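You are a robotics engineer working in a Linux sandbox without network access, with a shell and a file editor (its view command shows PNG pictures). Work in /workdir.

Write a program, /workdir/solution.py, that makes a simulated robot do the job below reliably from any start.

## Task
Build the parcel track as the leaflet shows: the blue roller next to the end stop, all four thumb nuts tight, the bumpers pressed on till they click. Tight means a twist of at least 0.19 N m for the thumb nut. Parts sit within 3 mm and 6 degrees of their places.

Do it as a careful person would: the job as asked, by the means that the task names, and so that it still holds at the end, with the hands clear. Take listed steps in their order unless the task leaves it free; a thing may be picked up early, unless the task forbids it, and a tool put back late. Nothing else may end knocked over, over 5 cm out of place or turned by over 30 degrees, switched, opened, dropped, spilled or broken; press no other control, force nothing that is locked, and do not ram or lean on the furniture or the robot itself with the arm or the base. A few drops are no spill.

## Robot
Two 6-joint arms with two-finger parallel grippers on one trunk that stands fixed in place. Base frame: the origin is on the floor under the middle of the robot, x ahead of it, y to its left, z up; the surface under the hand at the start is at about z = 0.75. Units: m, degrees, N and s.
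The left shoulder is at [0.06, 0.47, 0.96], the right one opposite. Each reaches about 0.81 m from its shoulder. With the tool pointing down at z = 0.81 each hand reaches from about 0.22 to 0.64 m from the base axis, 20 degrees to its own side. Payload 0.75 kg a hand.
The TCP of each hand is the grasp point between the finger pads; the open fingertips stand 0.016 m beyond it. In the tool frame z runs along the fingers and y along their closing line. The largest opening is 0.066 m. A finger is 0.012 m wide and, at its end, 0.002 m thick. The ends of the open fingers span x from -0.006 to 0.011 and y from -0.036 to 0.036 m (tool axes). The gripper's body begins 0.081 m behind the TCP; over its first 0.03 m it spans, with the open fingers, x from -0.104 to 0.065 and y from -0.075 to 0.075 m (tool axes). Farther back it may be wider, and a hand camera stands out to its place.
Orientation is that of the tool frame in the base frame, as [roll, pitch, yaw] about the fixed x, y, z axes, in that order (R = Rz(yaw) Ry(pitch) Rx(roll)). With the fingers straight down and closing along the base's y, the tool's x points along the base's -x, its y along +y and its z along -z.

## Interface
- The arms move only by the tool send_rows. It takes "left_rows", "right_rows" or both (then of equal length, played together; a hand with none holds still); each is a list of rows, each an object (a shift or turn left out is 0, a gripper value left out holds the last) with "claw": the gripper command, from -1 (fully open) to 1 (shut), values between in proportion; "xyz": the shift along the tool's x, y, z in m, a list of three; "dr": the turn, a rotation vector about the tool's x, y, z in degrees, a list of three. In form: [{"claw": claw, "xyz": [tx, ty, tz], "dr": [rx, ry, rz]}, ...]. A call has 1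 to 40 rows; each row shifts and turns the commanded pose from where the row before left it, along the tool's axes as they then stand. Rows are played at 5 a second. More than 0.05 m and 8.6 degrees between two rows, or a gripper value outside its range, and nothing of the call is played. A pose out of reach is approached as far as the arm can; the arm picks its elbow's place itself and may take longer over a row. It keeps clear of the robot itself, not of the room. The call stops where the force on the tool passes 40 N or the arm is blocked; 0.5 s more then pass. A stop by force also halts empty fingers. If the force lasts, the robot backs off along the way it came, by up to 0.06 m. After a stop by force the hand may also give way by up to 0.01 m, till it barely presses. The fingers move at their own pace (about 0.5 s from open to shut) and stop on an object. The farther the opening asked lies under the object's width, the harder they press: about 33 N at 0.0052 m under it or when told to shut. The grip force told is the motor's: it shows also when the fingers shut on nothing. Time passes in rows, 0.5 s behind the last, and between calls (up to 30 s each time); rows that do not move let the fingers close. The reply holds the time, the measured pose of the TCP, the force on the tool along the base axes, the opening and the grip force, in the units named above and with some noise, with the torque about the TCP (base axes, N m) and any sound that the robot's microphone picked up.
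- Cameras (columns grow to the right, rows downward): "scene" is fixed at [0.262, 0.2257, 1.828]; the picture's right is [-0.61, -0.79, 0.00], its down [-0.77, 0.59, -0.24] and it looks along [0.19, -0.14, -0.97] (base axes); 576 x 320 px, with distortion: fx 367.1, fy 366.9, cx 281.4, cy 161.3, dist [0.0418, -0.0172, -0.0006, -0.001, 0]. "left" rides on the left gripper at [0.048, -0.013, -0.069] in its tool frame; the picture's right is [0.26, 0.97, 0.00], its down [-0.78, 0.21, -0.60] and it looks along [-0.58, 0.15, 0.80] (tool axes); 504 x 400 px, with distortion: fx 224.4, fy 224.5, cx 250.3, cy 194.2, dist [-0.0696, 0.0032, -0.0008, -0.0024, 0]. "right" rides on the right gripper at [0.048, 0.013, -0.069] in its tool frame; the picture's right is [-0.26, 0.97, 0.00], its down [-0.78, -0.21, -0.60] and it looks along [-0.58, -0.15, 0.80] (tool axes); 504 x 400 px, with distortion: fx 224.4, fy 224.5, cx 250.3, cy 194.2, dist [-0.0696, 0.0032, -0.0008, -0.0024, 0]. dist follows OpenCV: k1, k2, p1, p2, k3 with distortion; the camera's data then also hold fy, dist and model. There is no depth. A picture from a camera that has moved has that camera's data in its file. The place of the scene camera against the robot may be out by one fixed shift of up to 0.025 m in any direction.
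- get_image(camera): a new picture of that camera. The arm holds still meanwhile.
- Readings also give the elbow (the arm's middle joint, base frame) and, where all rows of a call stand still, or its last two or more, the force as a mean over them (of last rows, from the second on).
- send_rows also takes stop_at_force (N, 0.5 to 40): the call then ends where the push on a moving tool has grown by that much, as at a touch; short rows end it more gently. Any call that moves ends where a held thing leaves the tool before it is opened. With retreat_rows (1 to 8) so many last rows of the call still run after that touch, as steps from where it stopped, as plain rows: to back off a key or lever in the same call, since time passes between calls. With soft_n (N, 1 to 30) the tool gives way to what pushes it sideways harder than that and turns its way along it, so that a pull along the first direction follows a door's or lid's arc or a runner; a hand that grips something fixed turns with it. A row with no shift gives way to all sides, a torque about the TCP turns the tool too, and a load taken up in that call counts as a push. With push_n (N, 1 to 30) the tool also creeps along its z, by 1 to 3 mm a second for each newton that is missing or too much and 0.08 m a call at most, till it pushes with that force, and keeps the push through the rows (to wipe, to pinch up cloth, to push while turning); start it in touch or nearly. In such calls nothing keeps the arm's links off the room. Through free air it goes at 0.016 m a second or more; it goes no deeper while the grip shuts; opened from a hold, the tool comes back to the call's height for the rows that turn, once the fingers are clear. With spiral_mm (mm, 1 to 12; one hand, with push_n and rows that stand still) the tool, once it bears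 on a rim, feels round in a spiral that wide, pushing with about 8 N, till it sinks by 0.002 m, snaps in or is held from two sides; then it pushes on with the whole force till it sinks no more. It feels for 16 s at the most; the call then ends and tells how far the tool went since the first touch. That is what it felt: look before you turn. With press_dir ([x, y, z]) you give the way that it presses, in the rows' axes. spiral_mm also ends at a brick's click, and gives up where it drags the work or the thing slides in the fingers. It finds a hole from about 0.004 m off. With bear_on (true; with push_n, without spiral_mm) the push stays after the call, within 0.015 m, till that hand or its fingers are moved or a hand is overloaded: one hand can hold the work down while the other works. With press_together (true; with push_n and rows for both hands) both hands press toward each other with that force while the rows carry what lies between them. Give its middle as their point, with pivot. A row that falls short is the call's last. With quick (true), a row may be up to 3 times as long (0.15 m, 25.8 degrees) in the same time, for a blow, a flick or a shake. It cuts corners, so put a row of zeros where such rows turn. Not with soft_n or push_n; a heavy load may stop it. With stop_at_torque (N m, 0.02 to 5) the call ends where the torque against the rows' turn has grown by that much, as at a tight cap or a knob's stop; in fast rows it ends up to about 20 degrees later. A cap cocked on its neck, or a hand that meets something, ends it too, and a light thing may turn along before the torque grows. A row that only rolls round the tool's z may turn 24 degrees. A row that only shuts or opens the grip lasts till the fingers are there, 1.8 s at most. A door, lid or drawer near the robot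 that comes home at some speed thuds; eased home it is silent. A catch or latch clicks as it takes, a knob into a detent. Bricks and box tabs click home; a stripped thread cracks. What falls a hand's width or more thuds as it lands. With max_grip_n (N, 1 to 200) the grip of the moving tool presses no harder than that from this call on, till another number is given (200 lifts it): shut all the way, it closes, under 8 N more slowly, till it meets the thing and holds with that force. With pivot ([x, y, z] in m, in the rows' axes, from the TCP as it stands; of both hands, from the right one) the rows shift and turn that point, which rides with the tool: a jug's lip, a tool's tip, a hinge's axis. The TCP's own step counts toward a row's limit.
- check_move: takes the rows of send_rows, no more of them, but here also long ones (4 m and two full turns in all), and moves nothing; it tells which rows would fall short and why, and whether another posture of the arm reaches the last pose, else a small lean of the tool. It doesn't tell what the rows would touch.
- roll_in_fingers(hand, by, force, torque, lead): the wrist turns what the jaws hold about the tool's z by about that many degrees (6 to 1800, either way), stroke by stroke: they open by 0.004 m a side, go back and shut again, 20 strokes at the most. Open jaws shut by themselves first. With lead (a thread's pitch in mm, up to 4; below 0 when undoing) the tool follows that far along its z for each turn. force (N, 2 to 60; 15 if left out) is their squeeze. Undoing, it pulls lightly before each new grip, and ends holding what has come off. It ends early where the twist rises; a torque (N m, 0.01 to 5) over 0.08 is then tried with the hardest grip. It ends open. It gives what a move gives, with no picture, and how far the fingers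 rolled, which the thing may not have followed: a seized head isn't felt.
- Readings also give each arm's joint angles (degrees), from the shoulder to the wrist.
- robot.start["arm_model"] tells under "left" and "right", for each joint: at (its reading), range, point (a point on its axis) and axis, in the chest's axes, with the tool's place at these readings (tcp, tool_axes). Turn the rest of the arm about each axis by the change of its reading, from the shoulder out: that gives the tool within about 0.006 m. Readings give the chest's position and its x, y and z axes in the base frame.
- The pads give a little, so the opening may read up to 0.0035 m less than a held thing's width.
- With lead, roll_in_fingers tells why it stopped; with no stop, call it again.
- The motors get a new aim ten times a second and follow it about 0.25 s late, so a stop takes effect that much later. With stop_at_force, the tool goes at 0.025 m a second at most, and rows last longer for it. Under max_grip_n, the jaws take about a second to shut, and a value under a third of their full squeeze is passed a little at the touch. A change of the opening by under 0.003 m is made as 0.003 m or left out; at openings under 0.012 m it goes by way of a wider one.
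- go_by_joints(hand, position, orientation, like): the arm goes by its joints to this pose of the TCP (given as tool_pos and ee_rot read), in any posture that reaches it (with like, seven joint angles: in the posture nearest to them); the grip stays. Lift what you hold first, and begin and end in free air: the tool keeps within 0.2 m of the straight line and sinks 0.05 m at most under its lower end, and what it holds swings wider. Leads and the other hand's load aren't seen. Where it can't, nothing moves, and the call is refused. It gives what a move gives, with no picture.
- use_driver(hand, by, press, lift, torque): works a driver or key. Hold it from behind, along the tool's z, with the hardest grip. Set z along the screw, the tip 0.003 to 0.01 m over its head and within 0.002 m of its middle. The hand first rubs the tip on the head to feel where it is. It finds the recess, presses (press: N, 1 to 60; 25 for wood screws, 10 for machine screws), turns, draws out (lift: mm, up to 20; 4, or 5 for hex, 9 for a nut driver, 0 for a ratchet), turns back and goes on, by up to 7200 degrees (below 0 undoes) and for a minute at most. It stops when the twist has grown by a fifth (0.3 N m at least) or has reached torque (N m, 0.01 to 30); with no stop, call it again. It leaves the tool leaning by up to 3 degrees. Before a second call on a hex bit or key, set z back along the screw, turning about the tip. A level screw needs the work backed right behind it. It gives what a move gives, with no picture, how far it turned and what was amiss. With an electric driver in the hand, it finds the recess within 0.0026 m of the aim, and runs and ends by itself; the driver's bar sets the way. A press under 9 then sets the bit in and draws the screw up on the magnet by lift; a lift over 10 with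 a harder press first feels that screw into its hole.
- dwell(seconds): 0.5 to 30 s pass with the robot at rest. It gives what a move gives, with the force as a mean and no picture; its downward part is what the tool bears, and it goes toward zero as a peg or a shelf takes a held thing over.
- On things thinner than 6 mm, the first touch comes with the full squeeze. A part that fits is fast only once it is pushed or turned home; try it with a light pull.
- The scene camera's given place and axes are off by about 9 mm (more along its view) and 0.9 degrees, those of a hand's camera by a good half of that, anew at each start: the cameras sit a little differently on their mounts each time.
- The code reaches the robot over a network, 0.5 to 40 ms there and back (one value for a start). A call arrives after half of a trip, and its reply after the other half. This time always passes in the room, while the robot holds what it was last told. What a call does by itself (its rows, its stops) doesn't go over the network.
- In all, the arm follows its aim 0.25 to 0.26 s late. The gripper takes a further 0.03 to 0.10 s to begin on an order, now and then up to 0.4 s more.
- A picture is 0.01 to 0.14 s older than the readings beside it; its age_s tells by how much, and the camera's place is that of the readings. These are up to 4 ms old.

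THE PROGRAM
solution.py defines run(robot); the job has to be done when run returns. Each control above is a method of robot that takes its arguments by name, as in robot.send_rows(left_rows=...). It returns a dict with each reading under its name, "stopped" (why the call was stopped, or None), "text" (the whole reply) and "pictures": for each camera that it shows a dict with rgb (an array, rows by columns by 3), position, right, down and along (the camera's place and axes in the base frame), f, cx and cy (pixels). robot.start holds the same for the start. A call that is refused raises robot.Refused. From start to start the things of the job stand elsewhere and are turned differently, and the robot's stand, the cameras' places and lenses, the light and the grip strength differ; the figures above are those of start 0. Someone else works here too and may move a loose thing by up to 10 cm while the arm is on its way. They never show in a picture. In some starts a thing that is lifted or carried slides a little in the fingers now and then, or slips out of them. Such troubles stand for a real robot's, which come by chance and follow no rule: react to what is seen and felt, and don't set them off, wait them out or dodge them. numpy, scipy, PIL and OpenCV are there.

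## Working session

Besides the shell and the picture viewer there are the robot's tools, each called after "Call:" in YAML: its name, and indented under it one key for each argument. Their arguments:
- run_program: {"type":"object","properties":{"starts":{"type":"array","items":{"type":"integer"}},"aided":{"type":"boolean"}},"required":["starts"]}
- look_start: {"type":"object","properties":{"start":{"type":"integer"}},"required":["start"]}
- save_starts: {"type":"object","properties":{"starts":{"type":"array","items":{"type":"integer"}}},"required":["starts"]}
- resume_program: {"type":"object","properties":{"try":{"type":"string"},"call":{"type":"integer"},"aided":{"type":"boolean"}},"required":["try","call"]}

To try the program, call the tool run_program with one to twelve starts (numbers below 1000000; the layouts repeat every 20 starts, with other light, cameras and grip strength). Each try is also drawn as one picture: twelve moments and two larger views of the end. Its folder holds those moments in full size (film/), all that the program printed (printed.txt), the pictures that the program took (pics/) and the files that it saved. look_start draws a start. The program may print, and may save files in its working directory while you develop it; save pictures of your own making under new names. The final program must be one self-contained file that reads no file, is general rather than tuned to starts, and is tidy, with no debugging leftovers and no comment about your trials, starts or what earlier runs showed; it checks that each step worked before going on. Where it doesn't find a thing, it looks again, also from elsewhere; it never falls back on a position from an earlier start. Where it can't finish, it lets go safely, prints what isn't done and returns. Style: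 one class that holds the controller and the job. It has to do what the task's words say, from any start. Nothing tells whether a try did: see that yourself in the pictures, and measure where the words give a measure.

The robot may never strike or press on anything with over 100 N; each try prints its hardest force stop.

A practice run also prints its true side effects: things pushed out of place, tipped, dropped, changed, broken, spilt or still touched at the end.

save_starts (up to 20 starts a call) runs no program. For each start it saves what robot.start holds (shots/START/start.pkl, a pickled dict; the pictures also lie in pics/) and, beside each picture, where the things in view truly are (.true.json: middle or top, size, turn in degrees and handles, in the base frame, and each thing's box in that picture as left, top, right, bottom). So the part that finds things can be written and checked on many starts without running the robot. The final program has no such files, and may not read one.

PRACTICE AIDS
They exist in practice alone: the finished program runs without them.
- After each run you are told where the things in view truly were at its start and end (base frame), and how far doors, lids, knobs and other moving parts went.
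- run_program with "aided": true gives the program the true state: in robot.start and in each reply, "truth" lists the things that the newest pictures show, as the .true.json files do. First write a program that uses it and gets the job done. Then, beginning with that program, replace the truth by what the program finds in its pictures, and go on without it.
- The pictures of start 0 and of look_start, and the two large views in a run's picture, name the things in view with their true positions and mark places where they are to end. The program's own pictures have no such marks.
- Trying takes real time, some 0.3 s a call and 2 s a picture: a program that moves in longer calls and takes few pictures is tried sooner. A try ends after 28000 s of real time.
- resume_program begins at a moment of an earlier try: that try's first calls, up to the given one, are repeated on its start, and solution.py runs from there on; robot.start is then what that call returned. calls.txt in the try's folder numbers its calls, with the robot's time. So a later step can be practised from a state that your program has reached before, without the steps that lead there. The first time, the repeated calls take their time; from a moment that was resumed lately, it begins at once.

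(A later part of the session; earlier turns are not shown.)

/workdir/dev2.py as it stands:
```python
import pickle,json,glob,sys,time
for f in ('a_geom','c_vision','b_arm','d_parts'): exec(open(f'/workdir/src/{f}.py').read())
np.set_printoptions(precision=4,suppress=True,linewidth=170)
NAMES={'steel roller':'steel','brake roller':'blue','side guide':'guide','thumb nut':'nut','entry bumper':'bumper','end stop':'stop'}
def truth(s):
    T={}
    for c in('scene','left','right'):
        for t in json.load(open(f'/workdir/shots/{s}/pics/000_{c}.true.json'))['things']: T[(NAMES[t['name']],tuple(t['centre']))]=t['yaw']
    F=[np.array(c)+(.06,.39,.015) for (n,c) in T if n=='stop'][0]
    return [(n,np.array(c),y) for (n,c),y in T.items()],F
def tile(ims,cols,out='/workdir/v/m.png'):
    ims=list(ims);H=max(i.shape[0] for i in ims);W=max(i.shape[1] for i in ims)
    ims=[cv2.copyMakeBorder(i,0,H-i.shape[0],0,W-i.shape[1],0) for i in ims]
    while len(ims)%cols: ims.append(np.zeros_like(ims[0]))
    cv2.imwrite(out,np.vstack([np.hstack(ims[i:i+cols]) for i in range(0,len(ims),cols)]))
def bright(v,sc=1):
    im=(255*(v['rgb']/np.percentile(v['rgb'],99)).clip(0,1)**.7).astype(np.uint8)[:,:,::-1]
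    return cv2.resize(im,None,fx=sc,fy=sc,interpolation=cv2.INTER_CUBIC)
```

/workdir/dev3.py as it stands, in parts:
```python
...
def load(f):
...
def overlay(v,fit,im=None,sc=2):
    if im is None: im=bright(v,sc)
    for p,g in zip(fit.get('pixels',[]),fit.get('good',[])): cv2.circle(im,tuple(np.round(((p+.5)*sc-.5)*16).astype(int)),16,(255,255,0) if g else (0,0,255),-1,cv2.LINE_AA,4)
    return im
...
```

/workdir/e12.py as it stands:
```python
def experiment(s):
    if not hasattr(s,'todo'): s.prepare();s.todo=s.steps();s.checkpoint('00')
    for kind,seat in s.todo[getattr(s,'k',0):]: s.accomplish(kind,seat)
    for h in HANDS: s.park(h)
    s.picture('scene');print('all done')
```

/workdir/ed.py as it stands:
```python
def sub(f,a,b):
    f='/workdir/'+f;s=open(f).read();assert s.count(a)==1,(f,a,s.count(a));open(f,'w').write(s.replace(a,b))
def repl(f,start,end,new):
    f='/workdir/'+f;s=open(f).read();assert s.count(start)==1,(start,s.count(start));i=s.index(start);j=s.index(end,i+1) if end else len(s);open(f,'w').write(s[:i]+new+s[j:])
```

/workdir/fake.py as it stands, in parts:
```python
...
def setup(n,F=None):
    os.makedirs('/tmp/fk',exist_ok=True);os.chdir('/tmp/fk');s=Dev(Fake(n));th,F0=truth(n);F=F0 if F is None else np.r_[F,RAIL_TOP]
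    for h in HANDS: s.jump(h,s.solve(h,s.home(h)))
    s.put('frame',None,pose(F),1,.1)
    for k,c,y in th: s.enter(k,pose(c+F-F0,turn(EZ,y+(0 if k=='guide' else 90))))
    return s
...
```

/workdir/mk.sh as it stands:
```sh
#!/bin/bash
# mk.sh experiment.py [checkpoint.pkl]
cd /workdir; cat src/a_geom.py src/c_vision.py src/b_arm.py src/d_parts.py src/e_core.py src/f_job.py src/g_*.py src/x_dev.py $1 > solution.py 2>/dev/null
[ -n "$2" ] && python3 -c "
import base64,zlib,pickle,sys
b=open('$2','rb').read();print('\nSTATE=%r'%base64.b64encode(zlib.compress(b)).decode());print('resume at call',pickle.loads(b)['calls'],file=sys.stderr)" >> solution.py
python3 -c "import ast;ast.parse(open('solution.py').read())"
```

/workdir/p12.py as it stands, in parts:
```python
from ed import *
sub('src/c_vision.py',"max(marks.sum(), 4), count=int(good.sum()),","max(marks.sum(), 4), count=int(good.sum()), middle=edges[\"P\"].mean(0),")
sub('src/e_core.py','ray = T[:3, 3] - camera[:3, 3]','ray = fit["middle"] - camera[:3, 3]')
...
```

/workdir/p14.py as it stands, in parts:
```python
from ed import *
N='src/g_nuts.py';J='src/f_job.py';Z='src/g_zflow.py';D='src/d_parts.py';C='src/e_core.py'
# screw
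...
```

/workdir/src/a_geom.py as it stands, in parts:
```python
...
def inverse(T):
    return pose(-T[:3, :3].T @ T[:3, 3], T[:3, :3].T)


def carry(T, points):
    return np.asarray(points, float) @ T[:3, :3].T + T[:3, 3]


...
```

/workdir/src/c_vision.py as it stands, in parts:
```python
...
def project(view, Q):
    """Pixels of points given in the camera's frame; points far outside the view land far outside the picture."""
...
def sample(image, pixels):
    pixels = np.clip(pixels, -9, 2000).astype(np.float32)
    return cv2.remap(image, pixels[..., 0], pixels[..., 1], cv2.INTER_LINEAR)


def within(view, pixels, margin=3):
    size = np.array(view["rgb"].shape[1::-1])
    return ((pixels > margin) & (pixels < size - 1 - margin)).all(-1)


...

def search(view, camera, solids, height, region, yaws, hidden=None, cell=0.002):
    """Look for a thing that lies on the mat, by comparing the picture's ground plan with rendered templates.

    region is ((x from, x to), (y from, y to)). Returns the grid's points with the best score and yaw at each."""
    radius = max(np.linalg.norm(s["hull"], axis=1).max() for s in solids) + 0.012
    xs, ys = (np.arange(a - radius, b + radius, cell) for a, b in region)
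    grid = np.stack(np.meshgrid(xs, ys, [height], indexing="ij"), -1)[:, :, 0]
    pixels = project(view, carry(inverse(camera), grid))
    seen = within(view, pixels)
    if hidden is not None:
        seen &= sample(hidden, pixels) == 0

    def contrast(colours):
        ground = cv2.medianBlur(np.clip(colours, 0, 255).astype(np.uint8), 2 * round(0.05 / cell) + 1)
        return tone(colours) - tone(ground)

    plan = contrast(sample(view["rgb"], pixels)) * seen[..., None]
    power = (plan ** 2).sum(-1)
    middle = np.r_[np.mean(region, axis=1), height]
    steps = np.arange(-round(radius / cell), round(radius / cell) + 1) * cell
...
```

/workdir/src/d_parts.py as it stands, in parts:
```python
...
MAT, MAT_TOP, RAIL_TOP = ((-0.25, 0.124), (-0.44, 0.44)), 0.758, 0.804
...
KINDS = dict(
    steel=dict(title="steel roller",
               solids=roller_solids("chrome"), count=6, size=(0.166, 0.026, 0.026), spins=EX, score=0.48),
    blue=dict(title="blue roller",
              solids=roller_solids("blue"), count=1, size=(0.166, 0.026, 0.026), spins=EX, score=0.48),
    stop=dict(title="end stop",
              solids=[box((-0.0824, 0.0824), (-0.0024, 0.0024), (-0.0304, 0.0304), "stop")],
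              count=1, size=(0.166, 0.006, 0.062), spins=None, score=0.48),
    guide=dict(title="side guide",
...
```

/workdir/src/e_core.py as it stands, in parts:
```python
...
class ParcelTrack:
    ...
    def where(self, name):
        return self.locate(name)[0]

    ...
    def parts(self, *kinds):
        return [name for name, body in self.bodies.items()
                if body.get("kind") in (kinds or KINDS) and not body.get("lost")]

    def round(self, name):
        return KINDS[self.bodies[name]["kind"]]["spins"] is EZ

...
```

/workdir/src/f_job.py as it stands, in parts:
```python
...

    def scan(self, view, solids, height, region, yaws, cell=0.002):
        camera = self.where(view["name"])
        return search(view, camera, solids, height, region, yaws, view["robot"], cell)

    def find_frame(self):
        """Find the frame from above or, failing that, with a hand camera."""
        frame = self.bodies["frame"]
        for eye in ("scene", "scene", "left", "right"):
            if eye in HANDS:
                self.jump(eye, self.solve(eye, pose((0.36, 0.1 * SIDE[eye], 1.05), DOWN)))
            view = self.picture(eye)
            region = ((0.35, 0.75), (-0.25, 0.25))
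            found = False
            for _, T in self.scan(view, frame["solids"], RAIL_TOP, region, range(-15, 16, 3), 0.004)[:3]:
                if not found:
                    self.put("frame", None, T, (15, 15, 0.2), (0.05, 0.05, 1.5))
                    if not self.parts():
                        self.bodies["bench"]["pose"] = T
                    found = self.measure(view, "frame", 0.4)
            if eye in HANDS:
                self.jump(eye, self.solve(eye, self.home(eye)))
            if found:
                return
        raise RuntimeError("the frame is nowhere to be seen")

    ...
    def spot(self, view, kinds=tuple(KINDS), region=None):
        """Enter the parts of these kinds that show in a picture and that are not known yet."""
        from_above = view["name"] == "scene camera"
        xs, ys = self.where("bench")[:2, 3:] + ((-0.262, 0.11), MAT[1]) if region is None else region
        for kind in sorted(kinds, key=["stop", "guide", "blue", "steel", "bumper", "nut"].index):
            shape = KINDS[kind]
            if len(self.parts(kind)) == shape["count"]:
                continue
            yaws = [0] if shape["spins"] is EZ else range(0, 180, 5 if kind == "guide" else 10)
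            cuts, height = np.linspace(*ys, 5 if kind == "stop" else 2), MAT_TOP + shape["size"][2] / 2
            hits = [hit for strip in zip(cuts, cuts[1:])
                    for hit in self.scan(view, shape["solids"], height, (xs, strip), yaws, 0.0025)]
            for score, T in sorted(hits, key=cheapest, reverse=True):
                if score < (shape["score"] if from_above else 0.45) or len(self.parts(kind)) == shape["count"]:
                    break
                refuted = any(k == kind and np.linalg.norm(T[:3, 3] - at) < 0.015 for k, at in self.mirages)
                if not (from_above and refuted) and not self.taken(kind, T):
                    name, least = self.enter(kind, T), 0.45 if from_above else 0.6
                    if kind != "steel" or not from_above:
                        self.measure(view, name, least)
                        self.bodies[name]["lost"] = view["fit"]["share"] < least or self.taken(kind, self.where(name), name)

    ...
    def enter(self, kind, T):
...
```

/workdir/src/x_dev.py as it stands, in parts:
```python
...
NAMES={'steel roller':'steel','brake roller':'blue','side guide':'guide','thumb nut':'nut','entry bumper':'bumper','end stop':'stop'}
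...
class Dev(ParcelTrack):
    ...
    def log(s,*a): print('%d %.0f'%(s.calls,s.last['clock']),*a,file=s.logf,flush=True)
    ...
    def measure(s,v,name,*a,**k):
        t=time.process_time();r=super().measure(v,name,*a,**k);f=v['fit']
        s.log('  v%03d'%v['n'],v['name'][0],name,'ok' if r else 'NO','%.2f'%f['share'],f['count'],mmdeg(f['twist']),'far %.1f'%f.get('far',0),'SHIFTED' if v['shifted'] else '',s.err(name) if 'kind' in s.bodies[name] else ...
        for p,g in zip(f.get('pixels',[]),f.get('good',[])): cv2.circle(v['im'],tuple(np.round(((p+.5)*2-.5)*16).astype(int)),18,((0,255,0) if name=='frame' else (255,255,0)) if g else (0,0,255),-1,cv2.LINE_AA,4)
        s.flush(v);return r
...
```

```bash
cd /workdir && sed -i "s/    s.put('frame',None,pose(F),1,.1)/    s.put('frame',None,pose(F),1,.1);s.bodies['bench']['pose']=pose(F)/" fake.py && (python3 fake.py 0 2 & python3 fake.py 10 13; wait) 2>&1 | tail -20
```

```text
all done
0 cpu 33 sim 1451 531
all done
10 cpu 40 sim 1366 487
all done
2 cpu 39 sim 1618 607
all done
13 cpu 35 sim 1683 686
```

```bash
cd /workdir && cat dev3.py t57.py; ls runs | tail -40; ls runs/024_start70 | head -5; df -h . | tail -1
```

```text
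# rebuild the controller state of a dumped picture, offline
import pickle,json,glob,sys,time,os
src=''.join(open(f'/workdir/src/{f}.py').read() for f in ('a_geom','c_vision','b_arm','d_parts','e_core','f_job'))
for f in sorted(glob.glob('/workdir/src/g_*.py')): src+=open(f).read()
exec(src)
from dev2 import tile,bright,NAMES
np.set_printoptions(precision=4,suppress=True,linewidth=170)
def mmdeg(d): return '[%s|%s]'%(' '.join('%.1f'%(x*1e3) for x in d[:3]),' '.join('%.1f'%np.degrees(x) for x in d[3:]))
def load(f):
    d=pickle.load(open(f,'rb'));s=ParcelTrack.__new__(ParcelTrack)
    s.__dict__.update(d['state']);s.cov=d['cov'].astype(float);s.bodies=d['bodies'];s.truth=d['truth'];s.frame_seen=0
    if 'bench' not in s.bodies: s.add('bench',None,s.where('frame'),np.zeros((6,6)))
    s.bodies['bench']['solids']=bench_solids()
    for k,b in s.bodies.items():
        if k=='frame': b['solids']=frame_solids()
        elif 'kind' in b: b['solids']=KINDS[b['kind']]['solids']
    class R:
        def get_image(_,camera): return dict(pictures={camera:d['raw']})
    s.robot=R();v=s.picture(d['eye']);return s,v
def overlay(v,fit,im=None,sc=2):
    if im is None: im=bright(v,sc)
    for p,g in zip(fit.get('pixels',[]),fit.get('good',[])): cv2.circle(im,tuple(np.round(((p+.5)*sc-.5)*16).astype(int)),16,(255,255,0) if g else (0,0,255),-1,cv2.LINE_AA,4)
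    return im
def plot(x,ys,title='',W=380,H=230,vl=(),yr=None,cols=((0,0,255),(0,150,0),(255,0,0),(0,0,0),(200,0,200),(0,160,200))):
    im=np.full((H,W,3),255,np.uint8);ys=np.atleast_2d(ys);lo,hi=yr or (np.nanmin(ys),np.nanmax(ys));x=np.asarray(x)
    X=lambda a:(np.asarray(a)-x.min())/np.ptp(x)*(W-1);Y=lambda a:H-5-(a-lo)/(hi-lo+1e-12)*(H-25)
    for a in vl: cv2.line(im,(int(X(a)),0),(int(X(a)),H),(190,190,190))
    for y,c in zip(ys,cols): cv2.polylines(im,[np.round(np.c_[X(x),Y(y)]*16).astype(np.int32)],False,c,1,cv2.LINE_AA,4)
    cv2.putText(im,'%s  y %.3g..%.3g'%(title,lo,hi),(3,13),0,.42,(0,0,0));cv2.rectangle(im,(0,0),(W-1,H-1),(0,0,0));return im
# depth error of single observer views, for shrunk models
import sys,re
from dev3 import *
from t47 import FR
def seqs(r):
    out=[];cur=None
    for l in open(r+'/log.txt'):
        w=l.split()
        if len(w)>5 and w[2]=='>' and w[3]=='line_up' and w[5] in('steel','blue','stop','guide'): cur=dict(hand=w[4],name=w[5]+' '+w[6],views=[]);out.append(cur)
        elif len(w)>3 and (w[2] in('FAIL','DONE') or w[2]=='>' and w[3] in('release','set_down')): cur=None
        elif cur is not None:
            m=re.search(r'v(\d+) ([lr]) frame',l)
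            if m: cur['views'].append((m[1],m[2]))
    return out
def truth(s,name,st):
    k=s.bodies[name]['kind'];p=s.where(name)[:3,3];c=[np.array(t['centre']) for t in s.truth if NAMES.get(t['name'])==k]
    F=np.r_[FR[st%20],RAIL_TOP]
    return carry(inverse(s.where('frame')),p)-(min(c,key=lambda c:np.linalg.norm(c-p))-F)
if __name__=='__main__':
  kind=sys.argv[1];R={}
  for r in sorted(glob.glob('runs/024_start*')):
    st=int(r.split('start')[1])
    for q in [q for q in seqs(r) if q['name'].split()[0]==kind][:2]:
        for n,e in [v for v in q['views'] if v[1]!=q['hand'][0]][:2]:
            for c in (0,.0004,.0008) if kind in('stop','guide') else (0,):
                s,v=load(r+'/v%s.pkl'%n);name=q['name'];b=s.bodies[name]
                if kind=='stop': b['solids']=[box((-.083+c,.083-c),(-.003+c,.003-c),(-.031+c,.031-c),'stop')]
                if kind=='guide': b['solids']=[box((-.155+c,.155-c),(-.0075+c,.0075-c),(-.007+c,.007-c),'guide')]+b['solids'][1:]
                s.measure(v,'frame');s.cov[b['span'],b['span']]+=spread(3,1)
                if s.measure(v,name):
                    e=truth(s,name,st)*1e3;u=unit(s.where(name)[:3,3]-s.where(v['name'])[:3,3]);R.setdefault(c,[]).append([v['fit']['share'],e@u,*e])
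  for c,a in R.items(): a=np.array(a);print(kind,c,len(a),'mean',a.mean(0).round(2),'sd',a.std(0).round(2))
011_start11
012_start11
013_start11
014_start11
014_start7
015_start7
016_start13
017_start7
018_start7
019_start20
019_start22
019_start27
019_start33
020_start0
021_start41
021_start42
021_start44
021_start45
021_start46
021_start47
021_start48
021_start50
021_start52
021_start53
021_start55
021_start56
022_start42
023_start42
024_start41
024_start53
024_start56
024_start62
024_start64
024_start65
024_start66
024_start67
024_start70
024_start75
024_start78
024_start83
calls.txt
ck_00.pkl
ck_01.pkl
ck_02.pkl
ck_03.pkl
/dev/vda        252G  7.5G   74G  10% /
```

```bash
cd /workdir && cat > t68.py <<'EOF'
import sys,re
from dev3 import *
for r in sys.argv[1:]:
    r='runs/'+r
    n=[re.search(r'v(\d+) s (stop|guide)',l) for l in open(r+'/log.txt')];n=[m[1] for m in n if m][0]
    s,v=load(r+'/v%s.pkl'%n);s.mirages=[];t=time.time();s.spot(v);out=[]
    for name in s.parts():
        k=s.bodies[name]['kind'];p=s.where(name)[:3,3];c=[np.array(t['centre']) for t in s.truth if NAMES.get(t['name'])==k]
        e=min(np.linalg.norm((p-x)[:2]) for x in c)*1e3 if c else -1
        out.append('%s:%.0f'%(k[:2],e))
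    print(r,len(s.parts()),'%.0fs'%(time.time()-t),*out,flush=True)
EOF
export OMP_NUM_THREADS=1; (python3 t68.py $(ls runs | grep 024 | head -6) $(ls runs | grep 021 | head -6) & python3 t68.py $(ls runs | grep 024 | tail -6) $(ls runs | grep 021 | tail -6); wait) 2>&1 | tail -30
```

```text
runs/024_start66 16 3s st:15 gu:11 gu:9 bl:6 st:6 st:6 st:7 st:8 st:6 st:5 bu:13 bu:14 nu:13 nu:14 nu:13 nu:14
runs/024_start41 16 4s st:12 gu:7 gu:7 bl:7 st:8 st:10 st:10 st:11 st:10 st:8 bu:12 bu:13 nu:11 nu:12 nu:10 nu:11
runs/024_start67 16 3s st:8 gu:8 gu:8 bl:7 st:7 st:8 st:8 st:8 st:8 st:11 bu:8 bu:8 nu:7 nu:7 nu:7 nu:7
runs/024_start53 16 4s st:4 gu:2 gu:2 bl:3 st:7 st:7 st:7 st:7 st:7 st:8 bu:2 bu:2 nu:1 nu:1 nu:1 nu:1
runs/024_start70 16 4s st:5 gu:3 gu:4 bl:5 st:8 st:5 st:7 st:6 st:7 st:6 bu:4 bu:4 nu:4 nu:5 nu:5 nu:6
runs/024_start56 16 4s st:7 gu:4 gu:4 bl:5 st:4 st:306 st:5 st:4 st:4 st:5 bu:3 bu:4 nu:3 nu:3 nu:3 nu:3
runs/024_start75 16 4s st:3 gu:3 gu:3 bl:3 st:5 st:4 st:4 st:5 st:5 st:6 bu:4 bu:4 nu:3 nu:3 nu:3 nu:3
runs/024_start62 16 4s st:4 gu:4 gu:5 bl:6 st:9 st:11 st:8 st:9 st:9 st:12 bu:4 bu:3 nu:4 nu:4 nu:4 nu:5
runs/024_start78 16 4s st:5 gu:4 gu:3 bl:5 st:10 st:10 st:10 st:10 st:10 st:7 bu:6 bu:5 nu:5 nu:4 nu:4 nu:5
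runs/024_start64 15 4s st:4 gu:3 gu:3 bl:5 st:8 st:9 st:7 st:8 st:9 bu:5 bu:5 nu:3 nu:3 nu:3 nu:3
runs/024_start83 15 4s gu:3 gu:1 bl:3 st:5 st:4 st:5 st:7 st:7 st:6 bu:4 bu:4 nu:3 nu:3 nu:3 nu:2
runs/024_start65 16 4s st:7 gu:4 gu:5 bl:3 st:5 st:5 st:5 st:6 st:3 st:5 bu:6 bu:6 nu:6 nu:5 nu:5 nu:5
runs/021_start48 16 4s st:2 gu:2 gu:1 bl:1 st:3 st:3 st:2 st:2 st:2 st:410 bu:3 bu:4 nu:3 nu:3 nu:3 nu:3
runs/021_start41 16 4s st:12 gu:7 gu:7 bl:7 st:8 st:10 st:10 st:10 st:10 st:8 bu:12 bu:12 nu:10 nu:10 nu:11 nu:10
runs/021_start50 16 3s st:1 gu:2 gu:2 bl:3 st:4 st:4 st:5 st:5 st:2 st:5 bu:2 bu:3 nu:3 nu:3 nu:3 nu:4
runs/021_start42 16 4s st:6 gu:3 gu:5 bl:6 st:9 st:8 st:6 st:6 st:6 st:9 bu:5 bu:5 nu:6 nu:6 nu:5 nu:6
runs/021_start52 16 3s st:4 gu:3 gu:4 bl:4 st:6 st:6 st:6 st:5 st:4 st:5 bu:2 bu:1 nu:3 nu:3 nu:3 nu:5
runs/021_start44 16 4s st:2 gu:3 gu:3 bl:4 st:7 st:7 st:6 st:6 st:7 st:8 bu:1 bu:2 nu:0 nu:1 nu:1 nu:1
runs/021_start53 16 3s st:2 gu:3 gu:3 bl:4 st:9 st:9 st:9 st:9 st:9 st:9 bu:2 bu:2 nu:2 nu:2 nu:1 nu:2
runs/021_start45 16 4s st:4 gu:4 gu:5 bl:4 st:3 st:3 st:2 st:3 st:1 st:3 bu:3 bu:3 nu:4 nu:3 nu:3 nu:3
runs/021_start55 16 3s st:1 gu:2 gu:2 bl:2 st:2 st:3 st:3 st:2 st:3 st:2 bu:1 bu:1 nu:1 nu:1 nu:1 nu:1
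runs/021_start46 16 4s st:14 gu:9 gu:10 bl:7 st:9 st:9 st:9 st:9 st:8 st:12 bu:13 bu:12 nu:10 nu:10 nu:10 nu:11
runs/021_start56 16 4s st:5 gu:5 gu:5 bl:5 st:6 st:305 st:5 st:5 st:4 st:6 bu:3 bu:3 nu:2 nu:3 nu:2 nu:2
runs/021_start47 16 3s st:8 gu:6 gu:5 bl:3 st:6 st:6 st:6 st:6 st:5 st:6 bu:8 bu:7 nu:5 nu:5 nu:6 nu:6
```

```bash
cd /workdir && cat > t69.py <<'EOF'
import sys,re
from dev3 import *
ims=[]
for r in sys.argv[1:]:
    r='runs/'+r
    n=[re.search(r'v(\d+) s (stop|guide)',l) for l in open(r+'/log.txt')];n=[m[1] for m in n if m][0]
    s,v=load(r+'/v%s.pkl'%n);s.mirages=[];shape=KINDS['stop']
    xs,ys=s.where("bench")[:2, 3:] + ((-0.262, 0.11), MAT[1])
    cuts=np.linspace(*ys,5);hits=[h for st in zip(cuts,cuts[1:]) for h in s.scan(v,shape['solids'],MAT_TOP+.031,(xs,st),range(0,180,10),.0025)]
    t=[t for t in s.truth if t['name']=='end stop'][0];print(r,t['centre'],t.get('turn'),t.keys())
    for sc,T in sorted(hits,key=cheapest,reverse=True)[:3]:
        n=s.enter('stop',T);s.measure(v,n,.45);print('  %.2f'%sc,T[:3,3],'%.0f'%np.degrees(np.arctan2(T[1,0],T[0,0])),'%.2f'%v['fit']['share'],v['fit']['count'],s.where(n)[:3,3]);s.bodies[n]['lost']=True
        im=overlay(v,v['fit'],sc=5);c=(project(v,carry(inverse(s.where(v['name'])),t['centre']))*5).astype(int);ims.append(np.pad(im,((200,200),(200,200),(0,0)))[c[1]+40:c[1]+360,c[0]+40:c[0]+360])
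cv2.imwrite('v/m.png',np.vstack([np.hstack(ims[i:i+3]) for i in range(0,len(ims),3)]))
EOF
python3 t69.py 024_start83 024_start41
```

```text
runs/024_start83 [0.5, -0.48, 0.789] None dict_keys(['name', 'centre', 'size', 'yaw', 'tilt', 'foot_top_z'])
  0.60 [ 0.4254 -0.4723  0.789 ] 100 0.20 9 [ 0.4254 -0.4723  0.789 ]
  0.59 [ 0.4304 -0.5023  0.789 ] 100 0.13 6 [ 0.4304 -0.5023  0.789 ]
  0.56 [ 0.5779 -0.4948  0.789 ] 110 0.00 0 [ 0.5779 -0.4948  0.789 ]
runs/024_start41 [0.5, -0.48, 0.789] None dict_keys(['name', 'centre', 'size', 'yaw', 'tilt', 'foot_top_z'])
  0.93 [ 0.5111 -0.4749  0.789 ] 0 0.93 49 [ 0.511  -0.4752  0.789 ]
  0.40 [ 0.6086 -0.4049  0.789 ] 80 0.10 5 [ 0.6086 -0.4049  0.789 ]
  0.39 [ 0.6186 -0.3449  0.789 ] 90 0.06 4 [ 0.6186 -0.3449  0.789 ]
```

View /workdir/v/m.png

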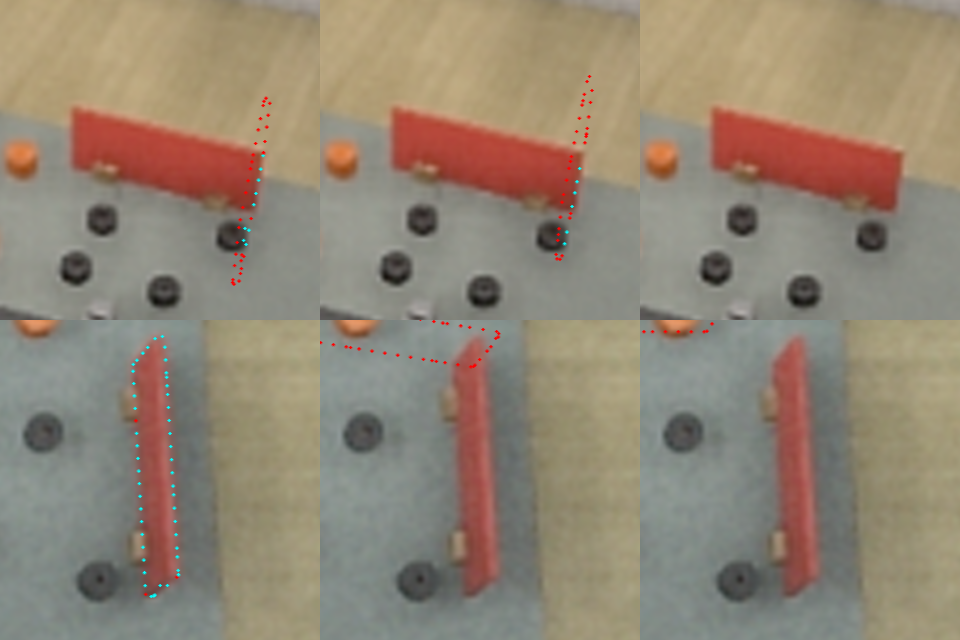

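```bash
cd /workdir && python3 - <<'EOF'
from ed import *
sub('src/c_vision.py','''    def contrast(colours):
        ground = cv2.medianBlur(np.clip(colours, 0, 255).astype(np.uint8), 2 * round(0.05 / cell) + 1)
''','''    def contrast(colours):
        ground = cv2.medianBlur(np.clip(colours, 0, 255).astype(np.uint8), 2 * round(around / cell) + 1)
''')
sub('src/c_vision.py','''    xs, ys = (np.arange(a - radius''','''    around = 0.1 if 0.025 < height - MAT_TOP < 0.035 else 0.05
    xs, ys = (np.arange(a - radius''')
EOF
cat > t70.py <<'EOF'
import sys,re
from dev3 import *
for r in sys.argv[1:]:
    r='runs/'+r
    n=[re.search(r'v(\d+) s (stop|guide)',l) for l in open(r+'/log.txt')];n=[m[1] for m in n if m][0]
    s,v=load(r+'/v%s.pkl'%n);s.mirages=[];shape=KINDS['stop']
    xs,ys=s.where("bench")[:2, 3:] + ((-0.262, 0.11), MAT[1])
    cuts=np.linspace(*ys,5);hits=[h for st in zip(cuts,cuts[1:]) for h in s.scan(v,shape['solids'],MAT_TOP+.031,(xs,st),range(0,180,10),.0025)]
    t=[t for t in s.truth if t['name']=='end stop'][0]
    print(r,*['%.2f@%.0f'%(sc,1e3*np.linalg.norm(T[:3,3]-t['centre'])) for sc,T in sorted(hits,key=cheapest,reverse=True)[:3]])
EOF
python3 t70.py $(ls runs | grep -E '024|021')
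```

```text
runs/021_start41 0.93@12 0.44@78 0.38@123
runs/021_start42 0.97@6 0.51@62 0.41@106
runs/021_start44 0.90@1 0.41@112 0.38@83
runs/021_start45 0.79@4 0.40@76 0.38@475
runs/021_start46 0.90@12 0.38@80 0.36@453
runs/021_start47 0.83@5 0.40@79 0.38@128
runs/021_start48 0.95@3 0.45@62 0.37@109
runs/021_start50 0.89@4 0.32@190 0.32@125
runs/021_start52 0.94@3 0.46@69 0.40@110
runs/021_start53 0.89@2 0.44@70 0.38@322
runs/021_start55 0.94@1 0.48@63 0.40@108
runs/021_start56 0.79@3 0.39@77 0.37@476
runs/024_start41 0.93@12 0.44@78 0.38@123
runs/024_start53 0.89@2 0.44@70 0.38@321
runs/024_start56 0.79@6 0.39@77 0.37@476
runs/024_start62 0.93@4 0.44@66 0.39@109
runs/024_start64 0.80@4 0.42@116 0.37@183
runs/024_start65 0.95@6 0.48@72 0.41@116
runs/024_start66 0.95@16 0.50@78 0.39@122
runs/024_start67 0.81@9 0.37@91 0.36@453
runs/024_start70 0.93@4 0.36@456 0.34@129
runs/024_start75 0.97@4 0.53@63 0.44@108
runs/024_start78 0.92@5 0.45@72 0.39@117
runs/024_start83 0.97@5 0.43@149 0.35@348
```

```bash
cd /workdir && python3 - <<'EOF'
from ed import *
sub('src/c_vision.py','''    around = 0.1 if 0.025 < height - MAT_TOP < 0.035 else 0.05
''','')
sub('src/c_vision.py','def search(view, camera, solids, height, region, yaws, hidden=None, cell=0.002):','def search(view, camera, solids, height, region, yaws, cell, around=0.05):')
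sub('src/c_vision.py','''    region is ((x from, x to), (y from, y to)). Returns the grid's points with the best score and yaw at each."""''','''    region is ((x from, x to), (y from, y to)); the ground's own colour is the median of what lies so far around.
    Returns the scores and poses of the best matches."""''')
sub('src/c_vision.py','''    seen = within(view, pixels)
    if hidden is not None:
        seen &= sample(hidden, pixels) == 0
''','''    seen = within(view, pixels) & (sample(view["robot"], pixels) == 0)
''')
repl('src/f_job.py','    def scan(self','    def find_frame','')
sub('src/f_job.py','''            region = ((0.35, 0.75), (-0.25, 0.25))
            found = False
            for _, T in self.scan(view, frame["solids"], RAIL_TOP, region, range(-15, 16, 3), 0.004)[:3]:''','''            camera, region, found = self.where(view["name"]), ((0.35, 0.75), (-0.25, 0.25)), False
            for _, T in search(view, camera, frame["solids"], RAIL_TOP, region, range(-15, 16, 3), 0.004)[:3]:''')
sub('src/f_job.py','''            cuts, height = np.linspace(*ys, 5 if kind == "stop" else 2), MAT_TOP + shape["size"][2] / 2
            hits = [hit for strip in zip(cuts, cuts[1:])
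                    for hit in self.scan(view, shape["solids"], height, (xs, strip), yaws, 0.0025)]
''','''            strips, around = (4, 0.1) if kind == "stop" else (1, 0.05)
            cuts, height = np.linspace(*ys, strips + 1), MAT_TOP + shape["size"][2] / 2
            hits = [hit for strip in zip(cuts, cuts[1:]) for hit in
                    search(view, self.where(view["name"]), shape["solids"], height, (xs, strip), yaws, 0.0025, around)]
''')
sub('src/d_parts.py','count=1, size=(0.166, 0.006, 0.062), spins=None, score=0.48)','count=1, size=(0.166, 0.006, 0.062), spins=None, score=0.55)')
EOF
grep -n "scan" src/*.py; python3 t68.py 024_start83 024_start64 024_start56 021_start48
```

```text
runs/024_start83 16 3s st:4 gu:2 gu:2 bl:3 st:4 st:5 st:3 st:6 st:6 st:6 bu:4 bu:4 nu:4 nu:4 nu:3 nu:2
runs/024_start64 15 3s st:4 gu:3 gu:3 bl:5 st:8 st:9 st:7 st:8 st:9 bu:5 bu:5 nu:3 nu:3 nu:3 nu:3
runs/024_start56 16 3s st:7 gu:4 gu:4 bl:5 st:4 st:306 st:5 st:4 st:4 st:5 bu:3 bu:4 nu:3 nu:3 nu:3 nu:3
runs/021_start48 16 3s st:2 gu:2 gu:1 bl:1 st:3 st:3 st:2 st:2 st:2 st:410 bu:3 bu:4 nu:3 nu:3 nu:3 nu:3
```

```bash
cd /workdir && ./mk.sh e12.py && python3 fake.py 3
```

```text
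all done
3 cpu 40 sim 1563 571
```

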